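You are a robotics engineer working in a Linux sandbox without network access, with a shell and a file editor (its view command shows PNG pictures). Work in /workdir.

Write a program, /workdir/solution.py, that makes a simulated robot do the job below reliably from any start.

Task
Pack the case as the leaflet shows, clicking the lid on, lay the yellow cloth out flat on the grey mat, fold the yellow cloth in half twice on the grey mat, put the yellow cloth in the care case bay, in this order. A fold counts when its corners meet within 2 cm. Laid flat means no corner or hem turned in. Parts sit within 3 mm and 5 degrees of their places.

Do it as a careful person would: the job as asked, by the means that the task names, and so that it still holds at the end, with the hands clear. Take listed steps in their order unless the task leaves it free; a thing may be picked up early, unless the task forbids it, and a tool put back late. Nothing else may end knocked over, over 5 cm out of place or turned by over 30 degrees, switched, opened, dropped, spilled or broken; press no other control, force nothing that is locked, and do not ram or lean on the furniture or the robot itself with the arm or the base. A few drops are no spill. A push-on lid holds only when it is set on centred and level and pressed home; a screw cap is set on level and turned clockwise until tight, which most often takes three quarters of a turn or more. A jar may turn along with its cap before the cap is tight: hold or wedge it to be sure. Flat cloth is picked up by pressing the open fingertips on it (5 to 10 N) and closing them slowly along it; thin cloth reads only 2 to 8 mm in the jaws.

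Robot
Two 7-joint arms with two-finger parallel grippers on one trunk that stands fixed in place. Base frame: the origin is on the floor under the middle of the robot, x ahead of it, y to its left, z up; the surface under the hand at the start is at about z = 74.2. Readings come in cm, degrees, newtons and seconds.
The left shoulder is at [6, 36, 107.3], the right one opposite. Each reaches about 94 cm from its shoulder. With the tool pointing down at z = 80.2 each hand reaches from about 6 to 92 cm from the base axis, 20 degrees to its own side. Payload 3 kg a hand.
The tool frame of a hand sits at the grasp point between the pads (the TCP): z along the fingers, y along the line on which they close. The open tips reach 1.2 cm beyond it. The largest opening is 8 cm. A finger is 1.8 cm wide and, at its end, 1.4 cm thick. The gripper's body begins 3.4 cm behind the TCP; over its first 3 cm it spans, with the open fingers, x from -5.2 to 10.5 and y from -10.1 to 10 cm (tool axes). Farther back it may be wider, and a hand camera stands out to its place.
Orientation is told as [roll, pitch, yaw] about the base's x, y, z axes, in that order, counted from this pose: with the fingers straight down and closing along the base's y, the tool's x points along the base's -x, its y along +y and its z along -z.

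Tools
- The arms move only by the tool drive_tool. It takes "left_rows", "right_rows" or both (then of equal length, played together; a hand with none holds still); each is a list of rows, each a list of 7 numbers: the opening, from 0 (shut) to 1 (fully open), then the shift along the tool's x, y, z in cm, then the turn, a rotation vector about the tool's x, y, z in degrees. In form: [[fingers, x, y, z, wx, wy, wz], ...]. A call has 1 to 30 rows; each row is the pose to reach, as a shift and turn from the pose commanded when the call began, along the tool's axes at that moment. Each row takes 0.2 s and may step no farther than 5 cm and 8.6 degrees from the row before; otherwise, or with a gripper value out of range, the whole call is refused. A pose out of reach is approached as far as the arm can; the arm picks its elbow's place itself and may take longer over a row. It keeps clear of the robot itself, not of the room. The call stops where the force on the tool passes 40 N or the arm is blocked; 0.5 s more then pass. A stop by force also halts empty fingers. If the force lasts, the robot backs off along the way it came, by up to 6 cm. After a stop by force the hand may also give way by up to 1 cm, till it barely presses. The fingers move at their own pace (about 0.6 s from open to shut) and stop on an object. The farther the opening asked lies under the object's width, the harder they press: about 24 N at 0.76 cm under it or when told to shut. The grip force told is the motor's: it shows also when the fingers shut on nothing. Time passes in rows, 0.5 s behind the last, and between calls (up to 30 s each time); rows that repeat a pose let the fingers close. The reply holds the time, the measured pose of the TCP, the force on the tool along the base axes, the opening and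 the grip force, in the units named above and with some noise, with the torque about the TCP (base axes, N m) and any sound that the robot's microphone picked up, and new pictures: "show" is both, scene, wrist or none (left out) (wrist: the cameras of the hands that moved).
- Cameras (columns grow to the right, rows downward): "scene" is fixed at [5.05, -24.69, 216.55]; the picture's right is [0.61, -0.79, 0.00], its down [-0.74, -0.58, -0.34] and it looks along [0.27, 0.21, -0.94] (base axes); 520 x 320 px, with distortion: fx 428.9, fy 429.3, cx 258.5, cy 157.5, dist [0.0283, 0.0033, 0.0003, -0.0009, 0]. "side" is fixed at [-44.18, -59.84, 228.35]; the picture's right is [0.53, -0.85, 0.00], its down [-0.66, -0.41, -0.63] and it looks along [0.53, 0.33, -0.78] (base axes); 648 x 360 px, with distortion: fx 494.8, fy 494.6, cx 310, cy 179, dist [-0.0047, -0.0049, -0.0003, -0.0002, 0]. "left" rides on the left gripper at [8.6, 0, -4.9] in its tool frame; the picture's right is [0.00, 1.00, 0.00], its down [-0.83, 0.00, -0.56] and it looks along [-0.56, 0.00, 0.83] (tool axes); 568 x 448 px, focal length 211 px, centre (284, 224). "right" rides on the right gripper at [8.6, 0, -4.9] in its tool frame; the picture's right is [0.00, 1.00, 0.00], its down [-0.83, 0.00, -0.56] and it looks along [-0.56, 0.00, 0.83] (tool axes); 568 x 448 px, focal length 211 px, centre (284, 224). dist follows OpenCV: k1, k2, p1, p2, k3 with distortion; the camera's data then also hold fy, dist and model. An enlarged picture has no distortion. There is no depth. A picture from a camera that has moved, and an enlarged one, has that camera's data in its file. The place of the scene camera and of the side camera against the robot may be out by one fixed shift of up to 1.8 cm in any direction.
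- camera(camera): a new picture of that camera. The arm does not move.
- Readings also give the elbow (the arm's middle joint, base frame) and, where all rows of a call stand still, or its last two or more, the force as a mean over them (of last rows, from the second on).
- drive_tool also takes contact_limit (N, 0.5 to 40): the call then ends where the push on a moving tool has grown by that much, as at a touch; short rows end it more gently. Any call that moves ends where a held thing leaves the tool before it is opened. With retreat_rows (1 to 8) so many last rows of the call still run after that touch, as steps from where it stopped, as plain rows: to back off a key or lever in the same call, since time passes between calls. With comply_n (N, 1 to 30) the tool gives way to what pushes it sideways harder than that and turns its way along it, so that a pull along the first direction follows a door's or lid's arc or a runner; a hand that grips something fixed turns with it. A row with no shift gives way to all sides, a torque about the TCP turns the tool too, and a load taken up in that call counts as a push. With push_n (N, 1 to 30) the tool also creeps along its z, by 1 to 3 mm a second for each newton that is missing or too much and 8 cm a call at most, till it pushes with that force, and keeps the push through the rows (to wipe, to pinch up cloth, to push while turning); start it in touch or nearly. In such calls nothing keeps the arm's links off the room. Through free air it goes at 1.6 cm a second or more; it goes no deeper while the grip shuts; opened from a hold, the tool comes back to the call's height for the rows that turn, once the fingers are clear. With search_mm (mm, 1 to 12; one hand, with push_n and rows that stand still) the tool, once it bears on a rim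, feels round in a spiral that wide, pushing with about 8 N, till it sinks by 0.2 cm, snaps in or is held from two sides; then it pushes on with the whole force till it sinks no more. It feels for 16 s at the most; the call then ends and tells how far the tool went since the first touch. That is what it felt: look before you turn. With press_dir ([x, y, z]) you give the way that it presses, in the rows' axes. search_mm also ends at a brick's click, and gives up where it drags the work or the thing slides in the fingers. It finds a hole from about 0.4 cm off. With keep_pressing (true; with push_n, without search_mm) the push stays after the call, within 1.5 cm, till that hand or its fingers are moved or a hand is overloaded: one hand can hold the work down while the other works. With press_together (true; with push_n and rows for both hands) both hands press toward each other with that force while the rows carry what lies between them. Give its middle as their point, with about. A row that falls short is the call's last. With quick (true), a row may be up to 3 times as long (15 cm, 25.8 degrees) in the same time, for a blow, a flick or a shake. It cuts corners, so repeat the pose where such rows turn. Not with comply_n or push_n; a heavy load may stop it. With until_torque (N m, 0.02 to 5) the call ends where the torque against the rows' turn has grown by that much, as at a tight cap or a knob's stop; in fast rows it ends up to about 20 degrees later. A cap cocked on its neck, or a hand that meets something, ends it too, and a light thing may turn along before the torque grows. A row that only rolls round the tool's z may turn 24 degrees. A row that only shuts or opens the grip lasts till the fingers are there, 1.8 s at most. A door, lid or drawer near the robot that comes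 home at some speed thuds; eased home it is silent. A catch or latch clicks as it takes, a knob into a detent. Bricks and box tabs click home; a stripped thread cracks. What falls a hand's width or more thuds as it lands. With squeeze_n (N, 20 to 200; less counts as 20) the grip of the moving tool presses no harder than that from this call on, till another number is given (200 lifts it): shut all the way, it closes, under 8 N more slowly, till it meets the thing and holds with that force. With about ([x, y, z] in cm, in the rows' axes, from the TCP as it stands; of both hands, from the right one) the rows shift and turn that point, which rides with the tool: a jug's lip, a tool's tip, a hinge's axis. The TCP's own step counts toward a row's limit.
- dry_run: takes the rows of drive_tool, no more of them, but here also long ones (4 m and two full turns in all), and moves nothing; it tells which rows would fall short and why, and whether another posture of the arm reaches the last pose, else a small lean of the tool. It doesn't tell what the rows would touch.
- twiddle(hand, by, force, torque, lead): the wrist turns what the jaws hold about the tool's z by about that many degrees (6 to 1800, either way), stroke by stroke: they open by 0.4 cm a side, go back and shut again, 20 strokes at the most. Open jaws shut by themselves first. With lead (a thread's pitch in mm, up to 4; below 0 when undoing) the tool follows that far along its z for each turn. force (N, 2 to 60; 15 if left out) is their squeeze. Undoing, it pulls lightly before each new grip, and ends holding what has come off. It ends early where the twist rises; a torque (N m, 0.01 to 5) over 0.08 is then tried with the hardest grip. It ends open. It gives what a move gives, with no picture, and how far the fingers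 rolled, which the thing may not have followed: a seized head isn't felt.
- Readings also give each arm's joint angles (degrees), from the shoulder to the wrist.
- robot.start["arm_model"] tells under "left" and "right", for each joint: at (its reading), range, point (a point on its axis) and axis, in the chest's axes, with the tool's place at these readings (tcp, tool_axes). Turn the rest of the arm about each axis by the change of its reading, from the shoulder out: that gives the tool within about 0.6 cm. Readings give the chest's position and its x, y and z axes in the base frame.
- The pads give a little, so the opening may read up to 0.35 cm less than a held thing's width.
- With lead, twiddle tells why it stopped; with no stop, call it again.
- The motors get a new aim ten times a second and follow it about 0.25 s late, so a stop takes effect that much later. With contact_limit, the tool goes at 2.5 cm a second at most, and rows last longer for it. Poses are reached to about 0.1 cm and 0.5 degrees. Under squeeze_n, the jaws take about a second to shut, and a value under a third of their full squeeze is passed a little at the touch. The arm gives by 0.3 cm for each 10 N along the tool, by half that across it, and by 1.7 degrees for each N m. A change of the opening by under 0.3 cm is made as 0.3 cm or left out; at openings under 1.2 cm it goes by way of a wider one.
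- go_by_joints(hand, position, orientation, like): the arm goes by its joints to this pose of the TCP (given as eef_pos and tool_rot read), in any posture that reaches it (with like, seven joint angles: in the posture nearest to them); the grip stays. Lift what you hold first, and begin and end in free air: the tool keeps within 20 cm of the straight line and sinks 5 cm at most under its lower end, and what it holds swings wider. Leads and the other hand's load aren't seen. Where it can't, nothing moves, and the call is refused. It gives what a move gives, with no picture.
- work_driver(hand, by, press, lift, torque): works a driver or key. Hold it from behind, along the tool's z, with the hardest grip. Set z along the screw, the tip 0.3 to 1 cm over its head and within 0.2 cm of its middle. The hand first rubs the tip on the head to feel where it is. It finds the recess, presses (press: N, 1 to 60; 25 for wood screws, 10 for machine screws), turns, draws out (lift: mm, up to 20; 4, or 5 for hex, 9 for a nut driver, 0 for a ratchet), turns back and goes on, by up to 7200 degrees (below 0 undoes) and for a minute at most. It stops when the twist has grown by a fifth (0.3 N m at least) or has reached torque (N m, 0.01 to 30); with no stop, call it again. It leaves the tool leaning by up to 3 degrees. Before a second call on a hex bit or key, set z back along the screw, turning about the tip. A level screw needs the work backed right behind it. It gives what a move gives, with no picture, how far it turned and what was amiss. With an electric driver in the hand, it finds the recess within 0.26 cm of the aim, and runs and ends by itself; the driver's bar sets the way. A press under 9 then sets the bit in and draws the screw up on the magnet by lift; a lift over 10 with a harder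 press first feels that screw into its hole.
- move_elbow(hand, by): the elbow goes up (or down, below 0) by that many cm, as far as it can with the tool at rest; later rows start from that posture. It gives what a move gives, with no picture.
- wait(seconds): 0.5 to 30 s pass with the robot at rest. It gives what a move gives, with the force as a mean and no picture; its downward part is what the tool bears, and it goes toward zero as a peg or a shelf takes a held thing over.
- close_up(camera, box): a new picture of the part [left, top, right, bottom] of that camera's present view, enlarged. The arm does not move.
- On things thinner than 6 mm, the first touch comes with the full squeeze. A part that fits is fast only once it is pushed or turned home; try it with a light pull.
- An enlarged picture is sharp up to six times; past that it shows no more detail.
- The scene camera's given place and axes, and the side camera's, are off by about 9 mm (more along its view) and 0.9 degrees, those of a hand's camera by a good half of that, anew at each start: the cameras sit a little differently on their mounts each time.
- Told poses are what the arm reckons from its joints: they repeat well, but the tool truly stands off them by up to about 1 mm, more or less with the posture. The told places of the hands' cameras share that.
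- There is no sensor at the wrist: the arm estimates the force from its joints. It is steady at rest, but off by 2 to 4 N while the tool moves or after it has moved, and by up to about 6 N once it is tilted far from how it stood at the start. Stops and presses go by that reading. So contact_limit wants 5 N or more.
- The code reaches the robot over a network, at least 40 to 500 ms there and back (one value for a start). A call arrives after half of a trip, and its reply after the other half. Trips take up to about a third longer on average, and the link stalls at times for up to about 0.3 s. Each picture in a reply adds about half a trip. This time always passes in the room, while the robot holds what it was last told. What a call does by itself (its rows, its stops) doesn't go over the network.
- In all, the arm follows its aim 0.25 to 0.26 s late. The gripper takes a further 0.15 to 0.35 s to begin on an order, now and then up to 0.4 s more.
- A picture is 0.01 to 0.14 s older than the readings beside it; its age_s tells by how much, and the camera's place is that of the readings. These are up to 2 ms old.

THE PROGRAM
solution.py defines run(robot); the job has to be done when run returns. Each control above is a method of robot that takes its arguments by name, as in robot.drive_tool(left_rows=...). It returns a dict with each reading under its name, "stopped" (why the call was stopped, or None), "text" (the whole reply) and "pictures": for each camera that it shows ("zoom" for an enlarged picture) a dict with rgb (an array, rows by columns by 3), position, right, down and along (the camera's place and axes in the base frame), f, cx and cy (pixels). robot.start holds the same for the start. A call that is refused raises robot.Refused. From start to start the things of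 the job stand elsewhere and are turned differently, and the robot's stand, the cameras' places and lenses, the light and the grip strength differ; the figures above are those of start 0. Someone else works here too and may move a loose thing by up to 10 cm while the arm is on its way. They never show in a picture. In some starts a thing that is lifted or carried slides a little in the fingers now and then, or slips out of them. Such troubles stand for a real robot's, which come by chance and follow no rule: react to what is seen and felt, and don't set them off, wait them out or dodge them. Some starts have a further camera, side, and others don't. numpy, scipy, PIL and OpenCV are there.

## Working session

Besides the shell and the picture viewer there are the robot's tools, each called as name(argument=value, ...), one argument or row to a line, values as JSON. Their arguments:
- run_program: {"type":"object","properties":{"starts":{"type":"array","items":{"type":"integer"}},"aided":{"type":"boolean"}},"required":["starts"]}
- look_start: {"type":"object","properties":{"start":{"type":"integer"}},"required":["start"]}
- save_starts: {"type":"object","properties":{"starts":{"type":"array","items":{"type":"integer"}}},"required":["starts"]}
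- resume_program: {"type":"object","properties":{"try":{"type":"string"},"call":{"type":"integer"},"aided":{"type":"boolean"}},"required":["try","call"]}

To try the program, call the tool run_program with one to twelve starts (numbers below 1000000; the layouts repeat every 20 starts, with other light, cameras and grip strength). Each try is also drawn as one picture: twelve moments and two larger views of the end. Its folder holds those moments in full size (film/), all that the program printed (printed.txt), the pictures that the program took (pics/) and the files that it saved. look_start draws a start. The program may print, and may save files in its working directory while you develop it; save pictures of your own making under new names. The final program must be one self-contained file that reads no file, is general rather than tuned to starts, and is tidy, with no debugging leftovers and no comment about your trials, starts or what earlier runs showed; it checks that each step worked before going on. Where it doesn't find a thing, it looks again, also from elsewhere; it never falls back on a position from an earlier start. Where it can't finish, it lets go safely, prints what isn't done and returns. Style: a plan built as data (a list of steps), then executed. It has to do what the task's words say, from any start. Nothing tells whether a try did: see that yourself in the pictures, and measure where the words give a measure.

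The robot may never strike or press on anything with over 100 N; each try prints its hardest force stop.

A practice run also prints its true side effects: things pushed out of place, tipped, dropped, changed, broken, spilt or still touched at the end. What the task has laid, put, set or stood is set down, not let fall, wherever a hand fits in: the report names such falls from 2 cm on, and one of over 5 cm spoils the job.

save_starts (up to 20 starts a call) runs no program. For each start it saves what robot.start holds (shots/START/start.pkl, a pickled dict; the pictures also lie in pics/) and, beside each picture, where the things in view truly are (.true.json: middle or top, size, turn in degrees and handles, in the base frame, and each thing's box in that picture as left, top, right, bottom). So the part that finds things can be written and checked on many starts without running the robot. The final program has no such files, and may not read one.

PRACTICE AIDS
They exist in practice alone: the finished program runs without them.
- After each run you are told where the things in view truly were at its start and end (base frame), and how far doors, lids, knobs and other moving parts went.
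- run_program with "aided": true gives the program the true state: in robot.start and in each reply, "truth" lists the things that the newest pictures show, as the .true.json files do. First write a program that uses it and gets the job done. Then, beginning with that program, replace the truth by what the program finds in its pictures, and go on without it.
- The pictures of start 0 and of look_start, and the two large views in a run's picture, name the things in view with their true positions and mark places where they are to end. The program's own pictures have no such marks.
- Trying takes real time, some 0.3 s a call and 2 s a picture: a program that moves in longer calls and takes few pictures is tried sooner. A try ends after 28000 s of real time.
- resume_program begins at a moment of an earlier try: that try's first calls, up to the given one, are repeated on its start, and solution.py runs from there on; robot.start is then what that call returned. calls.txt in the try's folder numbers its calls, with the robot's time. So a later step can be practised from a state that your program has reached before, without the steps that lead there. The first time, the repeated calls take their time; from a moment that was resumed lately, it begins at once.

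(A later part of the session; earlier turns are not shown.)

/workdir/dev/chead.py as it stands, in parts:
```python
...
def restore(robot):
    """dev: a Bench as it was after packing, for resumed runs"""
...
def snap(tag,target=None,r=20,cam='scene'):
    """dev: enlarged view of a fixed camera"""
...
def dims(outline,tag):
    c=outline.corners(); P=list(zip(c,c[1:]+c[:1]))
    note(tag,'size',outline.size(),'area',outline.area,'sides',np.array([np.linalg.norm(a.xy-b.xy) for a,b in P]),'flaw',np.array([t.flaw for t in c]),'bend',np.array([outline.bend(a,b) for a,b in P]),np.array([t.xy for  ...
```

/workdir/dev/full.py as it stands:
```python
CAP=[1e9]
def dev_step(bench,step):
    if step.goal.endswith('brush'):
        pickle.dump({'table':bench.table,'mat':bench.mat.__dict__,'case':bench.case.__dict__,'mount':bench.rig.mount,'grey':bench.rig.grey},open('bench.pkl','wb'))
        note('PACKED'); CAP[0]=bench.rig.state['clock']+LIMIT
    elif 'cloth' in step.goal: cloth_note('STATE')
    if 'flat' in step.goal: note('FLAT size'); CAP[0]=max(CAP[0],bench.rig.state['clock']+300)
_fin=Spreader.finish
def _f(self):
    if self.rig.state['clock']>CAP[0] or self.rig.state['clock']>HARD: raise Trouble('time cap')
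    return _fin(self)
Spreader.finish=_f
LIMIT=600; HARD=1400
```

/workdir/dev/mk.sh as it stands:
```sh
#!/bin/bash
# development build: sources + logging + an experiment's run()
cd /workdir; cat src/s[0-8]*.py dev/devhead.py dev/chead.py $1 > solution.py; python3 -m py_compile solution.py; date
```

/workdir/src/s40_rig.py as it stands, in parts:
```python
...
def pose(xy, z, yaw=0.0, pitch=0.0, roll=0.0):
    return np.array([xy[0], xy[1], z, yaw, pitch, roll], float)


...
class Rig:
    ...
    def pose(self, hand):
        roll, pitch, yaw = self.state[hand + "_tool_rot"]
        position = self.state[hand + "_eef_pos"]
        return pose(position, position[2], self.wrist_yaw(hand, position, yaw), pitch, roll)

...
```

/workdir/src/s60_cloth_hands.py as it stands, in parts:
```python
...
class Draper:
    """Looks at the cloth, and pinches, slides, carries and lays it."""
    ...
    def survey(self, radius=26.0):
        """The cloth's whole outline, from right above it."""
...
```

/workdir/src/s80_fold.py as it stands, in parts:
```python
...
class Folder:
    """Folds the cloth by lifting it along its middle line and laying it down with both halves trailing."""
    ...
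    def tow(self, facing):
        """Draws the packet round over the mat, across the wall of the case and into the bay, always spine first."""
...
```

View /workdir/runs/087_start22/shots.png

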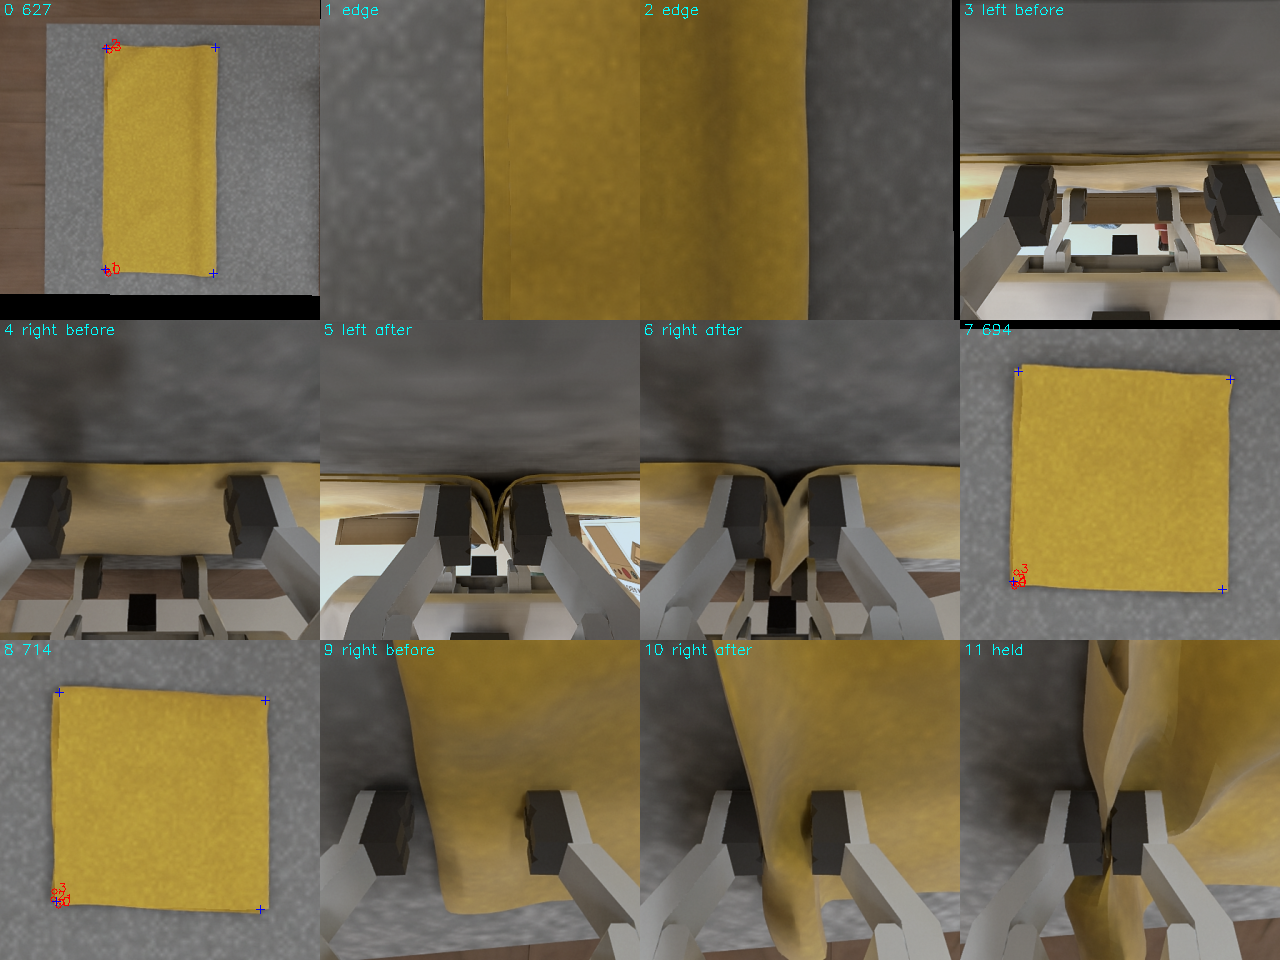

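```bash
cd /workdir; cat dev/stow_corner.txt; grep -n 'CASE_\|RACK_EDGE\|BAY_MIDDLE\|HOLE_ROW' src/s20_parts.py | head -8; awk '$2>665' runs/087_start22/calls.txt | tr '\n' ';'; for s in 24 26 34; do sed -n '/half again/,$p' runs/083_start$s/log.txt | grep -E 'pinch|towed|toppled|measure \[' | cut -c1-200| awk '{print $1,$3,$NF,$(NF-1)}' | tr '\n' ';'; echo; done; for r in 07[0-9] 08[0-2]; do :; done; ls -d runs/07* runs/08[0-2]* | tr '\n' ' '
```

```text
    def stow(self, outline):
        """Takes the packet by its four free corners and lays it into the bay, the same way up."""
        draper, bench, rig = self.draper, self.bench, self.rig
        box = outline.box()
        outward = heading(box.yaw + 135)
        near = box.local(outline.points[np.linalg.norm(outline.points - outline.corners()[3].xy, axis=1) < 6.0])
        corner = box.world(near[:, 0].min(), near[:, 1].max())
        depth = TUNE["depth"]
        if not draper.pinch({"right": draper.touching("right", corner - depth * outward, bearing(outward))}, min(8.0, 2 * depth + 2.4), TUNE["push"]):
            return False
        hand_snap("right", "held", rig.pose("right")[:3], 8)
        way = heading(bench.case.yaw + 135)
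        end = bench.case.world(BAY_MIDDLE - CLOTH_SIDE / 4, CLOTH_SIDE / 4) - depth * way

        def station(short, height):
            return {"right": draper.aloft("right", end - short * way, height + 0.4, bearing(way) % 360)}

        start = rig.pose("right")
        draper.last_seen = bench.case.world(BAY_MIDDLE, 0.0)
        length = CLOTH_SIDE / np.sqrt(2) - depth
        if not draper.carry({"right": draper.aloft("right", start[:2] - 5 * outward, 12.0, start[3])},
                            {"right": draper.aloft("right", start[:2] - 10 * outward, length + 9, start[3])}, station(length - 2, length + 9)):
            return False
        cloth_note("   aloft"); snap("aloft", rig.pose("right")[:3] - [0, 0, 10], 16)
        if not draper.drape(station, length, TUNE["tow"]):
            return False
        cloth_note("   laid")
        hand_snap("right", "laid", rig.pose("right")[:3], 8)
        draper.release(opening=4.0)
        return True
75:CASE_LENGTH, CASE_WIDTH, CASE_HEIGHT = 29.0, 24.0, 3.4
76:CASE_FLOOR, CASE_RACK = 0.6, 2.05  # heights over the table of its floor and of the rack with the holes
77:BAY_MIDDLE, RACK_EDGE = -3.9, 6.2
78:HOLE_ROW = 9.97
226:    pine = likeness(grid.view(picture, table + CASE_HEIGHT - 1, picture.tones()), "pine")
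227:    case, step = find_rectangle(pine, grid, CASE_LENGTH, CASE_WIDTH, yaws)
243:    grid = Grid(case.world(HOLE_ROW, 0.0), shift, 5)
250:            inner, outer = (picture.colours(at(centres + r * ring, table + CASE_RACK), shade)
315 665.8 s drive_tool;316 666.9 s drive_tool;317 670.4 s drive_tool;318 673.3 s drive_tool;319 677.8 s drive_tool;320 681.3 s drive_tool;321 683.5 s drive_tool;322 685.2 s drive_tool;323 686.7 s drive_tool;324 690.6 s drive_tool;325 694.5 s drive_tool;326 694.7 s close_up;327 699.0 s drive_tool;328 700.7 s drive_tool;329 703.4 s drive_tool;330 705.7 s drive_tool;331 707.2 s drive_tool;332 708.5 s drive_tool;333 713.0 s drive_tool;334 714.5 s drive_tool;335 714.7 s close_up;336 718.4 s drive_tool;337 719.9 s drive_tool;338 722.0 s drive_tool;339 723.7 s drive_tool;340 723.9 s close_up;341 726.6 s drive_tool;342 726.7 s close_up;343 728.7 s drive_tool;344 730.6 s drive_tool;345 731.6 s drive_tool;346 731.9 s close_up;860.4 measure {01:0.5,02:0.6,12:0.1,03:1.8,13:1.4,23:1.4} 2.4;876.1 pinch 0.37)] [('right',;876.1 pinched {01:0.7,02:0.9,12:0.2,03:1.9,13:1.4,23:1.4} 3.1;882.8 towed {01:0.7,02:0.7,12:0.2,03:1.6,13:1.2,23:1.3} 3.0;887.9 towed {01:0.5,02:0.5,12:0.2,03:1.6,13:1.3,23:1.3} 4.0;892.7 towed {01:0.3,02:0.4,12:0.2,03:1.4,13:1.1,23:1.2} 3.7;897.1 toppled {01:0.3,02:0.3,12:0.2,03:1.4,13:1.2,23:1.2} 3.3;902.4 measure {01:0.3,02:0.4,12:0.2,03:1.4,13:1.2,23:1.2} 3.1;
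1129.2 measure {01:0.4,02:1.6,12:1.4,03:1.1,13:0.9,23:1.6} 1.3;1146.8 pinch 0.46)] [('right',;1146.8 pinched {01:0.5,02:2.0,12:1.6,03:1.1,13:0.8,23:1.9} 3.1;1153.9 towed {01:0.6,02:1.5,12:1.2,03:1.1,13:0.8,23:1.5} 3.6;1159.5 towed {01:0.5,02:1.3,12:1.0,03:1.0,13:0.8,23:1.3} 5.5;1164.1 towed {01:0.5,02:0.8,12:0.5,03:1.0,13:0.7,23:1.0} 3.3;1168.5 toppled {01:0.5,02:0.8,12:0.4,03:1.0,13:0.8,23:1.0} 3.1;1174.3 measure {01:0.5,02:0.8,12:0.4,03:1.0,13:0.8,23:1.0} 1.9;
960.0 measure {01:0.9,02:0.9,12:1.4,03:0.2,13:0.9,23:0.7} 1.4;977.3 pinch 0.43)] [('right',;977.3 pinched {01:1.1,02:1.1,12:1.2,03:0.3,13:1.0,23:0.9} 2.9;984.4 towed {01:0.8,02:1.4,12:1.0,03:0.5,13:0.7,23:0.9} 3.7;988.9 towed {01:0.7,02:1.3,12:1.0,03:0.4,13:0.7,23:0.9} 3.4;994.2 towed {01:0.4,02:1.1,12:0.9,03:0.4,13:0.2,23:0.7} 4.0;998.4 toppled {01:0.5,02:1.1,12:0.8,03:0.4,13:0.3,23:0.7} 3.6;1004.1 measure {01:0.4,02:1.1,12:0.8,03:0.4,13:0.3,23:0.7} 2.0;
runs/070_start9 runs/071_start9 runs/072_start9 runs/073_start9 runs/074_start9 runs/075_start9 runs/076_start9 runs/077_start9 runs/078_start9 runs/079_start9 runs/080_start9 runs/081_start9 runs/082_start9 
```

```bash
cd /workdir; cat > dev/e2.py <<'E'
TRY='083_start22'
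def run(robot):
    bench=restore(robot); dr=Draper(bench); f=Folder(dr); rig=bench.rig
    snap('held',r=14)
    f.tow(rig.pose('right')[3]-90)
    o=dr.survey(14); dims(o,'END')
E
dev/mk.sh dev/e2.py
```

```text
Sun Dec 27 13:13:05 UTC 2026
```

resume_program(
  try="087_start22",
  call=346,
  aided=true,
)

```text
start 22: the program ran to its end; ended at 764 s after 13 calls; force stops 0; side effects: none; picture: runs/088_start22/film.png
truly, at the start (base frame, cm): polish bottle middle [33.0, 26.7, 78.4], turned -7.0 degrees; wax tin middle [34.6, 38.3, 75.8], turned -123.0 degrees; rouge stick middle [49.3, 21.5, 77.0], turned -122.0 degrees; wax brush middle [46.2, 16.4, 77.8], turned -159.0 degrees; red lid middle [36.5, 18.2, 74.6], turned -36.0 degrees; yellow cloth middle [63.2, 24.0, 75.8], its own corners [[60.5, 36.4, 74.1], [61.2, 26.9, 74.1], [71.1, 18.2, 74.1], [72.2, 18.9, 74.1]], 23% lying open; grey mat top [51.0, -8.5, 74.2], turned -90.0 degrees; care case bay top [44.1, -41.0, 74.6], turned -90.0 degrees; pine care case middle [48.0, -41.0, 75.7], turned -90.0 degrees; leaflet middle [83.3, -40.1, 87.3], turned -98.0 degrees
truly, at the end (base frame, cm): polish bottle middle [58.1, -32.4, 78.9], turned -7.0 degrees; wax tin middle [58.0, -39.0, 76.4], turned 16.0 degrees; rouge stick middle [58.0, -45.0, 77.6], turned -123.0 degrees; wax brush middle [58.0, -49.9, 78.4], turned 172.0 degrees; red lid middle [58.0, -39.0, 77.9], turned -136.0 degrees; yellow cloth middle [44.5, -41.5, 74.9], its own corners [[53.7, -37.7, 75.3], [50.8, -34.0, 74.8], [50.5, -34.0, 74.8], [50.3, -34.1, 74.7]], 29% lying open; grey mat top [51.0, -8.5, 74.2], turned -90.0 degrees; care case bay top [44.1, -41.0, 74.6], turned -90.0 degrees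; pine care case middle [48.0, -41.0, 75.7], turned -90.0 degrees; leaflet middle [83.3, -40.1, 87.3], turned -98.0 degrees
```

```bash
cd /workdir; cat > dev/lo.sh <<'E'
#!/bin/bash
cd /workdir; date; d=$(ls -d runs/[0-9]* | tail -1); echo $d; grep -v ' look' $d/log.txt | cut -c1-250 | sed 's/array//g; s/  */ /g; s/np.float64//g' | grep -E "${1:-.}"; cat $d/printed.txt | tail -5; cp $d/shots.png v/s.png 2>/dev/null
E
chmod +x dev/lo.sh; dev/lo.sh
```

```text
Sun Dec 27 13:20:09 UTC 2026
runs/088_start22
 731.9 213 restored 083_start22 Frame(origin=([51.13, -8.42]), yaw=0.0)
 739.6 253 towed [[71.2,-12.0,0.5],[71.3,-7.8,0.1],[71.2,-7.5,0.1],[70.7,-7.8,-0.1]] 0.25 4.0 {01:4.2,02:4.5,12:0.3,03:4.3,13:0.6,23:0.6}
 744.9 277 towed [[55.4,-18.5,0.6],[53.6,-14.7,0.2],[53.5,-14.5,0.2],[53.2,-15.0,0.1]] 0.24 5.9 {01:4.2,02:4.4,12:0.2,03:4.2,13:0.5,23:0.6}
 749.6 303 towed [[53.8,-36.5,0.9],[51.0,-32.8,0.6],[50.8,-32.8,0.6],[50.5,-33.0,0.5]] 0.25 4.4 {01:4.6,02:4.8,12:0.2,03:4.8,13:0.5,23:0.4}
 754.0 324 toppled [[53.7,-37.7,1.0],[50.8,-34.0,0.6],[50.6,-34.0,0.6],[50.3,-34.1,0.5]] 0.27 4.1 {01:4.7,02:4.8,12:0.2,03:5.0,13:0.5,23:0.3}
 763.7 354 END size [17.95 16.08] area 244.06 sides [13.9 15.72 14.78 14.06] flaw [0.46 0.96 2.76 0.84] bend [0.61 3.05 0.51 0.26] [[36.8, -48.7], [50.7, -49.8], [50.9, -34.1], [36.1, -34.7]]
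 763.7 354 END [[53.7,-37.7,1.1],[50.8,-34.0,0.6],[50.5,-34.0,0.6],[50.3,-34.1,0.5]] 0.29 2.3 {01:4.7,02:4.9,12:0.3,03:5.0,13:0.5,23:0.2}
```

View /workdir/v/s.png

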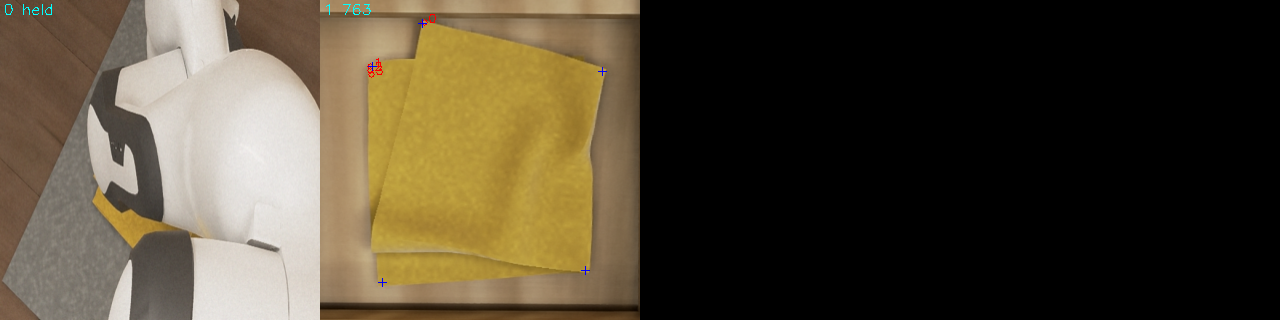

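```bash
cd /workdir; ls src dev; wc -l src/*; cat dev/mkfull.sh dev/mk.sh dev/lo.sh dev/sp.sh
```

```text
dev:
a1.py
a2.py
base0.py
base1.py
c1.py
c2.py
c3.py
c4.py
c5.py
c6.py
c7.py
c8.py
c9.py
chead.py
chead2.py
chead_old.py
devhead.py
e1.py
e2.py
full.py
lay.py
lg.sh
lib.py
lo.sh
mk.sh
mkfull.sh
mock.py
sheet.py
show.sh
sp.sh
src_bak1
stow_corner.txt
sub.py
surv.py
surv2.py
surv3.py
t_cal.py
t_case.py
t_col.py
t_curl.py
t_curl2.py
t_held.py
t_hem.py
t_holes.py
t_holes2.py
t_ly.py
t_ly2.py
t_ly3.py
t_near.py
t_parts.py
t_side.py
t_tin.py
t_tin2.py
t_v.py
t_wax.py
tmp.py
tops.py
util.py
variant
x_dbg.py
x_lie.py
x_pack.py

src:
s00_head.py
s10_geom.py
s20_parts.py
s30_cloth.py
s40_rig.py
s45_bench.py
s50_pack.py
s60_cloth_hands.py
s70_spread.py
s80_fold.py
s90_plan.py
    22 src/s00_head.py
   236 src/s10_geom.py
   293 src/s20_parts.py
   133 src/s30_cloth.py
   216 src/s40_rig.py
   179 src/s45_bench.py
   433 src/s50_pack.py
   196 src/s60_cloth_hands.py
   342 src/s70_spread.py
   205 src/s80_fold.py
    50 src/s90_plan.py
  2305 total
#!/bin/bash
cd /workdir; cat src/s[0-9]*.py dev/devhead.py dev/chead.py ${1:-dev/full.py} > solution.py; python3 -m py_compile solution.py; date
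#!/bin/bash
# development build: sources + logging + an experiment's run()
cd /workdir; cat src/s[0-8]*.py dev/devhead.py dev/chead.py $1 > solution.py; python3 -m py_compile solution.py; date
#!/bin/bash
cd /workdir; date; d=$(ls -d runs/[0-9]* | tail -1); echo $d; grep -v ' look' $d/log.txt | cut -c1-250 | sed 's/array//g; s/  */ /g; s/np.float64//g' | grep -E "${1:-.}"; cat $d/printed.txt | tail -5; cp $d/shots.png v/s.png 2>/dev/null
#!/bin/bash
# compact view of the cloth work
for d in /workdir/runs/$1_start${2:-*}; do echo "== $(basename $d)"; sed -n '/PACKED/,$p' $d/log.txt | grep -v 'time cap' | grep -E 'PACKED|length|apart|failed|   hem|pinch \[|STOP|take|LOST|curl \[|lay again|open up|DONE|TROUBLE|excess|not there' | sed -E "s/array//g; s/  */ /g; s/np.float64//g; s/[][(),'{}]//g; s/left/L/g; s/right/R/g; s/pinch [LR] /=/; s/take ([LR]) (-?[0-9]+)\.[0-9]+ true/\1\2 c/; s/CLOTH LOST ([LR]).* ([0-9]+)\.[0-9]*$/lost\2/; s/lost7[56]//; s/STOP.*(left the tool|L the tool).*/STOPheld/; s/STOP.*(other arm|40 N|blocked|body).*/STOP \1/; s/STOP.*out of reach.*/STOPreach/; s/length/len/; s/step failed/FAIL/; s/hem .* ([0-9.]+) ([0-9]) ([0-9])$/S\1/; s/curl .* ([0-9.]+) true.*/c\1/; s/lay again (-?[0-9]+)\.[0-9]+ (-?1) ([0-9.]+) (.).*/AGAIN \1 \2 \3\4/; s/open up/OPEN/; s/^ ?([0-9]+)\.[0-9] ([0-9]+) (DONE|TROUBLE|PACKED)/\1 \2 \3@\1/; s/(lay|fold|put) the cloth //; s/ the cloth//; s/out flat on the mat/FLAT/" | awk '{$1="";$2=""; printf "%s|",$0}' | sed 's/  */ /g; s/| |/|/g; s/| =/=/g; s/| /|/g; s/c /c/g'; echo; done
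```

```bash
cd /workdir; cat src/s80_fold.py
```

```text
# ---------------------------------------------------------------- the job: folding and stowing the cloth

SPLAY = {"left": 28.0, "right": 15.0}  # the second fold has the hands so close together that they must lean outward
COVER = {"left": 0.05, "right": -0.2}  # how far the heels of their fingertips then stand within the strip's edges


class Folder:
    """Folds the cloth by lifting it along its middle line and laying it down with both halves trailing."""

    def __init__(self, draper):
        self.draper, self.bench, self.rig = draper, draper.bench, draper.rig

    def measure(self, size, less, more):
        """The cloth's outline, which has to be a full rectangle of about this size along x and y."""
        outline = self.draper.survey(max(size) / 2 + 6)
        excess = outline.size() - size
        dims(outline, "measure")
        note("   excess", excess, outline.area / np.prod(outline.size()))
        if not (outline.whole and -less < excess.min() and excess.max() < more and outline.area > 0.88 * np.prod(outline.size())):
            raise Trouble("the corners of the cloth do not meet")
        return outline

    def carry(self, stations, step):
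        """Takes the cloth through these stations in one sweep."""
        self.rig.move({hand: [station[hand] for station in stations] for hand in stations[0]}, step=step, smooth=True, rest=2)
        if not self.draper.holds():
            raise Trouble("the cloth slipped out of the fingers")

    def hoist(self, height, splay):
        """The station straight above the hands."""
        return {hand: self.draper.aloft(hand, self.rig.pose(hand)[:2], height, self.rig.pose(hand)[3], splay[hand]) for hand in HANDS}

    def topple(self, way, by, opening):
        """Loosens the pinched ridge, tips it over along `way` so that the fold lies flat, and lets go."""
        hands = list(self.bench.holding)
        self.rig.close_along(hands, [0.9] * 3)
        self.rig.move({hand: [self.rig.pose(hand) + pose(by * way, 0.0)] for hand in hands}, step=1.0, smooth=True, rest=2)
        cloth_note("   toppled")
        self.draper.release(opening=opening)

    def fold_line(self, end, way, yaws, splay):
        """Gives `station(short, height)`: the hands' poses with the line between them that far short of `end`."""
        apart = (self.rig.pose("left") - self.rig.pose("right"))[:2]
        offset = left_of(way) * np.sign(apart @ left_of(way)) * np.linalg.norm(apart) / 2
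        self.draper.last_seen = end - way * CLOTH_SIDE / 4
        return lambda short, height: {
            hand: self.draper.aloft(hand, end - short * way + SIDE[hand] * offset, height, yaws[hand], splay(hand, height))
            for hand in HANDS}

    def fold_once(self):
        """Folds the flat cloth to a strip that runs along x, open to the left."""
        draper, outline = self.draper, self.draper.outline
        near_right, far_right, far_left, near_left = (corner.xy for corner in outline.corners())
        touches = {}
        for hand, ends in (("left", near_right + near_left), ("right", far_right + far_left)):
            edge, inward = outline.edge(ends / 2)
            touches[hand] = draper.touching(hand, edge + 1.3 * inward, wrap(bearing(inward), 180))
        if not draper.pinch(touches):
            draper.unpinch()
            raise Trouble("the cloth could not be pinched")
        station = self.fold_line(self.bench.mat.world(0.0, -2.5), heading(-90), dict.fromkeys(HANDS, 0.0),
                                 lambda hand, height: np.interp(height, [5, 10], [0, 20]))
        if not (draper.carry(station(CLOTH_SIDE / 3, 10.0)) and draper.drape(station, CLOTH_SIDE / 2)):
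            raise Trouble("the cloth slipped out of the fingers")
        cloth_note("   laid")
        draper.release()
        draper.step_aside(HANDS)
        self.measure([CLOTH_SIDE, CLOTH_SIDE / 2], 0.8, 1.5)

    def edge_from_close(self, hand, xy, inward):
        """The exact place of the strip's edge next to xy, and the picture that shows it."""
        z = self.bench.mat_top + 0.15
        picture = self.bench.view(hand, at(xy, z), 13, bearing(inward), 10, 6, straight_down=True)
        show_top(picture, xy, 'edge', 5)
        return Outline(picture, xy, z, 8).edge(xy)[0], picture

    def bare_lower_hem(self, hem, inward, enough):
        """Fingertips drag only the layer that they touch, so the upper hem is slid a little off the lower one."""
        draper = self.draper
        spring, bared, shift = 0.3, 0.0, 0.0
        for attempt in range(4):
            before, (hem, picture) = hem, self.edge_from_close("left", hem, inward)
            seen = bared_width(picture, hem, inward, self.bench.mat_top + 0.15)
            bared = max(bared + shift - spring - (hem - before) @ inward, 0.0) if seen is None else seen
            if not attempt and seen is None:
                bared = 0.0
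            cloth_note("   bared %.2f %.2f" % (shift, bared))
            if bared > enough or attempt == 3:
                break
            shift, start = enough + 0.2 - bared + spring + 0.25 * (not bared), hem + (2.6 + bared) * inward
            draper.slide({"left": draper.touching("left", start, bearing(inward))}, {"left": start + shift * inward}, GATHER)
        return hem

    def pinch_strip(self, outline):
        """Pinches both layers at either end of the strip's short middle line."""
        draper = self.draper
        _, _, far_left, near_left = (corner.xy for corner in outline.corners())
        lead = unit(near_left - far_left)  # the far half comes to lie lowest, and takes the longer way round the fold
        hem, inward = outline.edge((near_left + far_left) / 2 + 0.3 * lead)
        back, across = outline.edge(hem + CLOTH_SIDE / 2 * left_of(lead) + 0.15 * lead)
        for enough in (0.58, 0.95):
            hem = self.bare_lower_hem(hem, inward, enough)
            back, _ = self.edge_from_close("right", back, across)
            draper.step_aside(["right"])
            touches = {}
            for hand, edge, way in (("left", hem, inward), ("right", back, across)):
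                slant = np.radians(SPLAY[hand])
                heel = 0.9 * np.cos(slant) - TIP * np.sin(slant)
                touches[hand] = draper.touching(hand, edge + (COVER[hand] + heel) * way, bearing(way), -SPLAY[hand])
            if draper.pinch(touches, least={"left": 0.29}):
                return
            draper.unpinch()
            draper.step_aside(HANDS)
        raise Trouble("the strip could not be pinched")

    def fold_again(self):
        """Folds the strip to a packet that is open toward the robot and to the left."""
        self.pinch_strip(self.draper.outline)
        x, y = self.bench.mat.origin
        station = self.fold_line(np.array([np.clip(x + 4, 53, 63), y + 5]), heading(0), {"left": -90, "right": 90},
                                 lambda hand, _: SPLAY[hand])
        self.carry([self.hoist(18.2, SPLAY)], 2.0)
        self.carry([station(17.2, 18.2)], 2.5)
        cloth_note("   hung")
        self.carry([station(14.2 * (1 - np.sin(angle)) + 3 - 6 * angle / np.pi, 2.4 + 11.8 * np.cos(angle))
                    for angle in np.radians(np.arange(0, 91, 15))], 2.0)
        cloth_note("   laid")
        self.topple(heading(0), 2.1, 4.0)
        self.square_up(self.measure([CLOTH_SIDE / 2] * 2, 1.2, 2.6), 2.4)
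        self.measure([CLOTH_SIDE / 2] * 2, 1.2, 1.8)

    @staticmethod
    def free_corner(outline):
        """Where the packet's two open sides meet, and the way out along its diagonal."""
        box = outline.box()
        near = box.local(outline.points[np.linalg.norm(outline.points - outline.corners()[3].xy, axis=1) < 6.0])
        return box.world(near[:, 0].min(), near[:, 1].max()), heading(box.yaw + 135)

    def square_up(self, outline, depth):
        """Takes the packet's four free corners between the open fingers, just over the ground, and nudges them flush."""
        draper, rig, opening = self.draper, self.rig, 4.0
        corner, outward = self.free_corner(outline)
        contact = corner - (opening / 2 - 0.9) * outward
        yaw = rig.wrist_yaw("right", contact, bearing(outward))
        ahead = contact - depth * outward
        pitch = max((np.clip(rig.lean("right", xy, yaw), -30, 35) for xy in (contact + outward, ahead)), key=abs)
        start, end = (draper.touching("right", xy, yaw, pitch) + [0, 0, 0.15, 0, 0, 0] for xy in (contact + 0.8 * outward, ahead))
        rig.opening["right"] = opening
        self.bench.fly("right", raised(start, self.bench.table + 6))
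        rig.go("right", start, step=0.5, rest=1, contact_limit=8)
        rig.go("right", end, step=0.5, rest=1)
        rig.go("right", start + 0.3 * (end - start), step=1.0, rest=1)
        draper.rise(["right"], 6.0, step=2.0)
        cloth_note("   squared")

    def pinch_spine(self, outline):
        """Pinches all four layers at the middle of the second fold. Gives the bearing in which that edge faces, or None."""
        opening = 3.5
        _, far_right, far_left, _ = (corner.xy for corner in outline.corners())
        edge, inward = outline.edge((far_right + far_left) / 2)
        touch = self.draper.touching("right", edge + 1.25 * inward, self.rig.wrist_yaw("right", edge, bearing(inward) - 90))
        if self.draper.pinch({"right": tilted(touch, left_of(inward), -3.0)}, opening, inward, push=5):
            return bearing(-inward)
        self.draper.rise(["right"], 6.0, step=2.0)
        return None

    def tow(self, facing):
        """Draws the packet round over the mat, across the wall of the case and into the bay, always spine first."""
        case, start = self.bench.case, self.rig.pose("right")
        entry = case.yaw - 90

        def bend(xy, first, last, radius):
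            centre = xy + radius * heading(first + 90)
            return [(centre - radius * heading(way + 90), way) for way in np.linspace(first, last, int(abs(last - first) / 10) + 2)]

        def station(xy, way):
            height = np.interp(case.local(xy)[1], [-4.5, 2, 14, 20], [2.8, 5.6, 5.6, 2.4])
            return {"right": self.draper.aloft("right", xy, height, start[3] + way - facing)}

        about = bend(start[:2], facing, entry - 60, -4.0)
        excess = case.local(bend(about[-1][0], entry - 60, entry, 6.0)[-1][0])[0] - BAY_MIDDLE
        back = bend(about[-1][0] + max(excess, 0) / np.sin(np.radians(60)) * heading(entry - 60), entry - 60, entry, 6.0)
        inside = [(case.world(BAY_MIDDLE, left), entry) for left in np.linspace(case.local(back[-1][0])[1], -4.5, 13)[1:]]
        for leg in (about, back, inside):
            self.draper.last_seen = leg[-1][0] - 6 * heading(leg[-1][1])
            self.carry([station(*place) for place in leg], 1.5)
            cloth_note("   towed")
        self.topple(heading(entry), 2.0, 2.0)

    def stow(self):
        """Puts the packet into the bay, and sees that it lies there as it was folded."""
        self.bench.follow_case()
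        for _ in range(3):
            facing = self.pinch_spine(self.measure([CLOTH_SIDE / 2] * 2, 1.2, 1.8))
            if facing is not None:
                break
        else:
            raise Trouble("the folded cloth could not be pinched")
        self.tow(facing)
        ahead, left = self.bench.case.local(self.measure([CLOTH_SIDE / 2] * 2, 1.4, 2.0).points).T
        note("in bay", ahead.min(), ahead.max(), left.min(), left.max())
        if ahead.min() < -CASE_LENGTH / 2 or ahead.max() > RACK_EDGE + 0.5 or np.abs(left).max() > CASE_WIDTH / 2:
            raise Trouble("the cloth does not lie within the bay")
```

```bash
cd /workdir; cat src/s60_cloth_hands.py src/s90_plan.py src/s00_head.py
```

```text
# ---------------------------------------------------------------- the job: handling cloth

CLOTH_SIDE = 29.4
GATHER = 5.0  # opening from which the fingers gather flat cloth


def tilted(place, axis, degrees):
    """The pose leant about a level axis through the TCP."""
    axes = turn(degrees * at(axis, 0.0)) @ attitude(*place[3:])
    roll, pitch, yaw = Rotation.from_matrix(axes @ attitude()).as_euler("xyz", degrees=True)
    return pose(place, place[2], place[3] + wrap(yaw - place[3]), pitch, roll)


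class Draper:
    """Looks at the cloth, and pinches, slides, carries and lays it."""

    def __init__(self, bench):
        self.bench, self.rig = bench, bench.rig
        self.last_seen = None  # where to look for the cloth first
        self.outline = None    # as of the last survey

    # looking

    def outline_from(self, hand, centre, height, radius, yaw=0.0, pitch=24.0):
        bench = self.bench
        picture = bench.view(hand, at(centre, bench.table), height, yaw, pitch, radius, straight_down=True)
        outline = Outline(picture, centre, bench.floor_at(centre) + 0.2, radius + 10)
        shown(picture, outline)
        return outline

    def survey(self, radius=26.0):
        """The cloth's whole outline, from right above it."""
        bench = self.bench
        others = [bench.mat.world(2.0, left) for left in (30, 0, -28)]
        centre = others.pop(0) if self.last_seen is None else self.last_seen
        outline = None
        for attempt in range(7):
            hand = "left" if centre[1] > bench.mat.origin[1] + 12 else "right"
            try:
                outline = self.outline_from(hand, centre, 43, radius, -40 * SIDE[hand] * (attempt // 2 % 2), 18.0)
            except Trouble:
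                if not others:
                    break
                centre = others.pop(0)
            else:
                if outline.whole and np.linalg.norm(outline.centre - centre) < 7:
                    break
                centre = outline.centre
            radius = 36.0
        if outline is None:
            raise Trouble("the cloth was not found")
        self.last_seen, self.outline = outline.centre, outline
        return outline

    # poses

    def aloft(self, hand, xy, height, yaw, splay=0.0):
        """The pose this high over the mat, as upright as the arm's reach allows, or splayed to the hand's own side."""
        z = self.bench.mat_top + height
        place = tilted(pose(xy, z, yaw), (-SIDE[hand], 0.0), splay)
        wrist = place[:3] - WRIST * attitude(*place[3:])[:, 2]
        outward = wrist[:2] - self.rig.shoulder[hand]
        distance = np.linalg.norm(outward)
        reach = np.sqrt((REACH + 1) ** 2 - max(wrist[2] - self.rig.shoulder_height, 12) ** 2)
        lean = np.arcsin(np.clip((np.clip(distance, NEAREST, reach) - distance) / WRIST, -0.8, 0.8))
        return tilted(place, left_of(unit(outward)), np.degrees(lean))

    def touching(self, hand, xy, yaw, pitch=None):
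        """The pose with both fingertips on the surface at xy; by default as upright as the arm's reach allows."""
        pitch = np.clip(self.rig.lean(hand, xy, yaw), -30, 35) if pitch is None else pitch
        slant = np.radians(pitch)
        return pose(xy, self.bench.floor_at(xy) + TIP * np.cos(slant) + 0.9 * abs(np.sin(slant)), yaw, pitch)

    def can_touch(self, hand, xy, yaw):
        """Whether the hand gets there, clear of the case's walls and of the parts in it."""
        bench, rig = self.bench, self.rig
        here = Frame(np.asarray(xy[:2]), yaw)
        ahead, aside = np.abs(here.local(bench.case_walls())).T
        near = [min(gap_to_box(here.local(foot), part.radius, (-3.6, 3.6), (-10.1, 10.1)),
                    gap_to_box(here.local(foot), part.radius, (-10.5, 5.2), (-3.5, 3.5)))
                for part, foot in bench.feet.items() if foot[2] + part.height > bench.floor_at(xy) + 4.2]
        return (-30 < rig.lean(hand, xy, yaw) < 35 and abs(yaw - rig.easy_yaw(hand, xy)) < 150 and min(near, default=9) > 0.2
                and not np.any((ahead < 1.5) & (aside < GATHER / 2 + 2.2)))

    # handling

    def press(self, touches, opening):
        """Sets the fingertips down in these poses, lightly. False if a hand does not get there."""
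        bench, rig = self.bench, self.rig
        for hand, touch in touches.items():
            rig.opening[hand] = opening
            hover = raised(touch, bench.table + 12)
            if np.abs(rig.pose(hand) - hover)[[0, 1, 3]].max() > 8:
                if len(touches) == 1:
                    bench.give_room(hand, hover)
                else:
                    hover = self.aloft(hand, touch[:2] + [0, 8 * SIDE[hand]], 12, touch[3])
                bench.fly(hand, hover)
        for hand, touch in touches.items():
            rig.go(hand, raised(touch, rig.pose(hand)[2]), raised(touch, touch[2] + 1.8))
        if any(np.linalg.norm((rig.pose(hand) - touch)[:3]) > 4.5 for hand, touch in touches.items()):
            note("press: not there")
            return False
        rig.move({hand: [raised(touch, touch[2] + 0.35)] for hand, touch in touches.items()}, step=0.3, rest=1, contact_limit=8)
        rig.play({hand: [rig.pose(hand)] * 5 for hand in touches}, push_n=4)
        note("press", *[(hand[0], touch[[0, 1, 3, 4]], (rig.pose(hand) - touch)[:3], rig.force(hand)[2]) for hand, touch in touches.items()])
        return True

    def rise(self, hands, by, **options):
        self.rig.move({hand: [raised(self.rig.pose(hand), self.rig.pose(hand)[2] + by)] for hand in hands}, **options)

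    def step_aside(self, hands):
        for hand in sorted(hands, key=SIDE.get):
            self.rig.go(hand, self.rig.pose(hand) + pose((0, 14 * SIDE[hand]), 6))

    def holds(self):
        """Whether the cloth is still in all hands that had it."""
        lost = {hand for hand in self.bench.holding if self.rig.width(hand) < 0.1}
        if lost:
            note("CLOTH LOST", lost, [self.rig.pose(hand)[:3] for hand in lost])
            self.rig.set_opening(lost, 2.0)
        self.bench.holding -= lost
        return not lost

    def pinch(self, touches, opening=GATHER, anchor=np.zeros(2), push=7, least=None):
        """Presses the open fingertips on the cloth and closes them along it. True if all these hands then hold it.

        The finger toward `anchor` keeps its place, and the other one does the gathering.
        `least` gives, for hands that need several layers, the thickness that shows that they have them.
        """
        rig = self.rig
        if not self.press(touches, opening):
            return False
        rig.close_along(touches, [*np.linspace(opening, 1.3, 7), 1.3, 1.3], anchor, push_n=push)
        for hand in touches:
            rig.opening[hand] = 0.0
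        rig.move({hand: [rig.pose(hand) + pose(0.45 * anchor, 0.12)] for hand in touches}, rest=4)
        self.rise(touches, 0.8, step=1.0, rest=2)
        rig.play({hand: [rig.pose(hand)] * 2 for hand in touches})
        note("pinch", [(hand, rig.width(hand)) for hand in touches]); cloth_note("   pinched")
        self.bench.holding |= set(touches)
        return self.holds() and all(rig.width(hand) > (least or {}).get(hand, 0.13) for hand in touches)

    def unpinch(self, opening=GATHER):
        """Undoes a pinch on the spot: the fingertips smooth the gathered cloth out again."""
        hands = list(self.bench.holding)
        if hands:
            self.rise(hands, -0.8, step=0.4)
            self.rig.close_along(hands, [*np.linspace(1.3, opening, 7), opening], push_n=5)
            self.release(hands, opening)

    def slide(self, touches, ends, opening=0.0, push=5):
        """Presses the fingertips on the cloth and draws its top layer along to these places."""
        rig = self.rig
        if not self.press(touches, opening):
            return
        for _ in range(2):
            if not rig.move({hand: [np.r_[ends[hand], rig.pose(hand)[2:]]] for hand in touches}, step=0.7, rest=1, push_n=push):
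                break
        self.rise(touches, 6.0, step=2.5)

    def carry(self, *stations, step=3.0):
        """Takes the hands that hold the cloth through these stations. False once one of them has lost it."""
        for station in stations:
            for _ in range(3):
                stopped = self.rig.move({hand: [place] for hand, place in station.items()}, step=step, smooth=True, rest=1)
                if not self.holds():
                    return False
                if not stopped:
                    break
        return True

    def drape(self, station, length, drag=3.0, low=TIP + 1.0):
        """Lets the cloth hang, and lays it down trailing behind the hands.

        `station(short, height)` gives the hands' poses that far short of where they end.
        `length` is how far the cloth hangs below the TCP.
        """
        run = length - 2.2 + drag
        if not self.carry(station(run, length + 3.5)):
            return False
        self.rig.play({hand: [self.rig.pose(hand)] * 3 for hand in self.bench.holding})
        cloth_note("   hung"); note("   ", [(self.rig.width(h), self.rig.force(h)) for h in self.bench.holding])
        return self.carry(station(run - 2.0, length), station(4.0, low + 3.0), station(0.0, low), step=2.5)

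    def release(self, hands=None, opening=4.0):
        hands = list(self.bench.holding if hands is None else hands)
        high = {hand: [raised(self.rig.pose(hand), self.bench.table + 4)] for hand in hands
                if self.rig.pose(hand)[2] > self.bench.table + 5}
        if high:
            self.rig.move(high, step=2.5, rest=1)
        if hands:
            self.rig.set_opening(hands, opening)
            self.bench.holding -= set(hands)
            self.rise(hands, 8.0, step=2.0)


# ---------------------------------------------------------------- the plan

SETBACKS_ALLOWED = 6


@dataclass
class Step:
    """One step of the job. Its action checks its own result and raises Trouble if that is not right."""
    goal: str
    action: Callable
    back_to: str = None  # the goal of the step from which the work is then taken up again


def make_plan(bench):
    packer, draper = Packer(bench), Draper(bench)
    spreader, folder = Spreader(draper), Folder(draper)
    lay_flat = "lay the cloth out flat on the mat"
    return [
        Step("find the mat and calibrate the cameras", bench.get_bearings),
        Step("find the case", bench.locate_case),
        Step("find the parts", packer.survey),
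        *(Step(f"pack the {part.name}", partial(packer.pack, part)) for part in PARTS),
        Step(lay_flat, spreader.spread, lay_flat),
        Step("fold the cloth in half", folder.fold_once, lay_flat),
        Step("fold the cloth in half again", folder.fold_again, lay_flat),
        Step("put the cloth in the bay", folder.stow, lay_flat),
    ]


def run(robot):
    bench = Bench(robot)
    plan = make_plan(bench)
    goals = [step.goal for step in plan]
    index, setbacks = 0, 0
    while index < len(plan):
        step = plan[index]
        try:
            step.action()
            note("DONE", step.goal); dev_step(bench, step)
            index += 1
        except (Trouble, robot.Refused) as trouble:
            print(f"Could not {step.goal}: {trouble}.")
            note("TROUBLE", step.goal, trouble)
            setbacks += 1
            if step.back_to is None or setbacks > SETBACKS_ALLOWED:
                break
            index = goals.index(step.back_to)
    bench.let_go()
    print("Not done: " + "; ".join(goals[index:]) + "." if goals[index:] else "The job is done.")
"""Pack a care case, then lay out, fold and stow its cloth, with two arms.

All lengths are in cm and all angles in degrees, in the robot's base frame.
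The hand cameras are calibrated on the mat first; everything else is found in their pictures.
"""
from dataclasses import dataclass
from functools import partial
from typing import Callable

import cv2
import numpy as np
from scipy import ndimage, optimize
from scipy.spatial.transform import Rotation

HANDS = ("left", "right")
UP = np.array([0.0, 0.0, 1.0])


class Trouble(Exception):
    """A step cannot be completed."""
```

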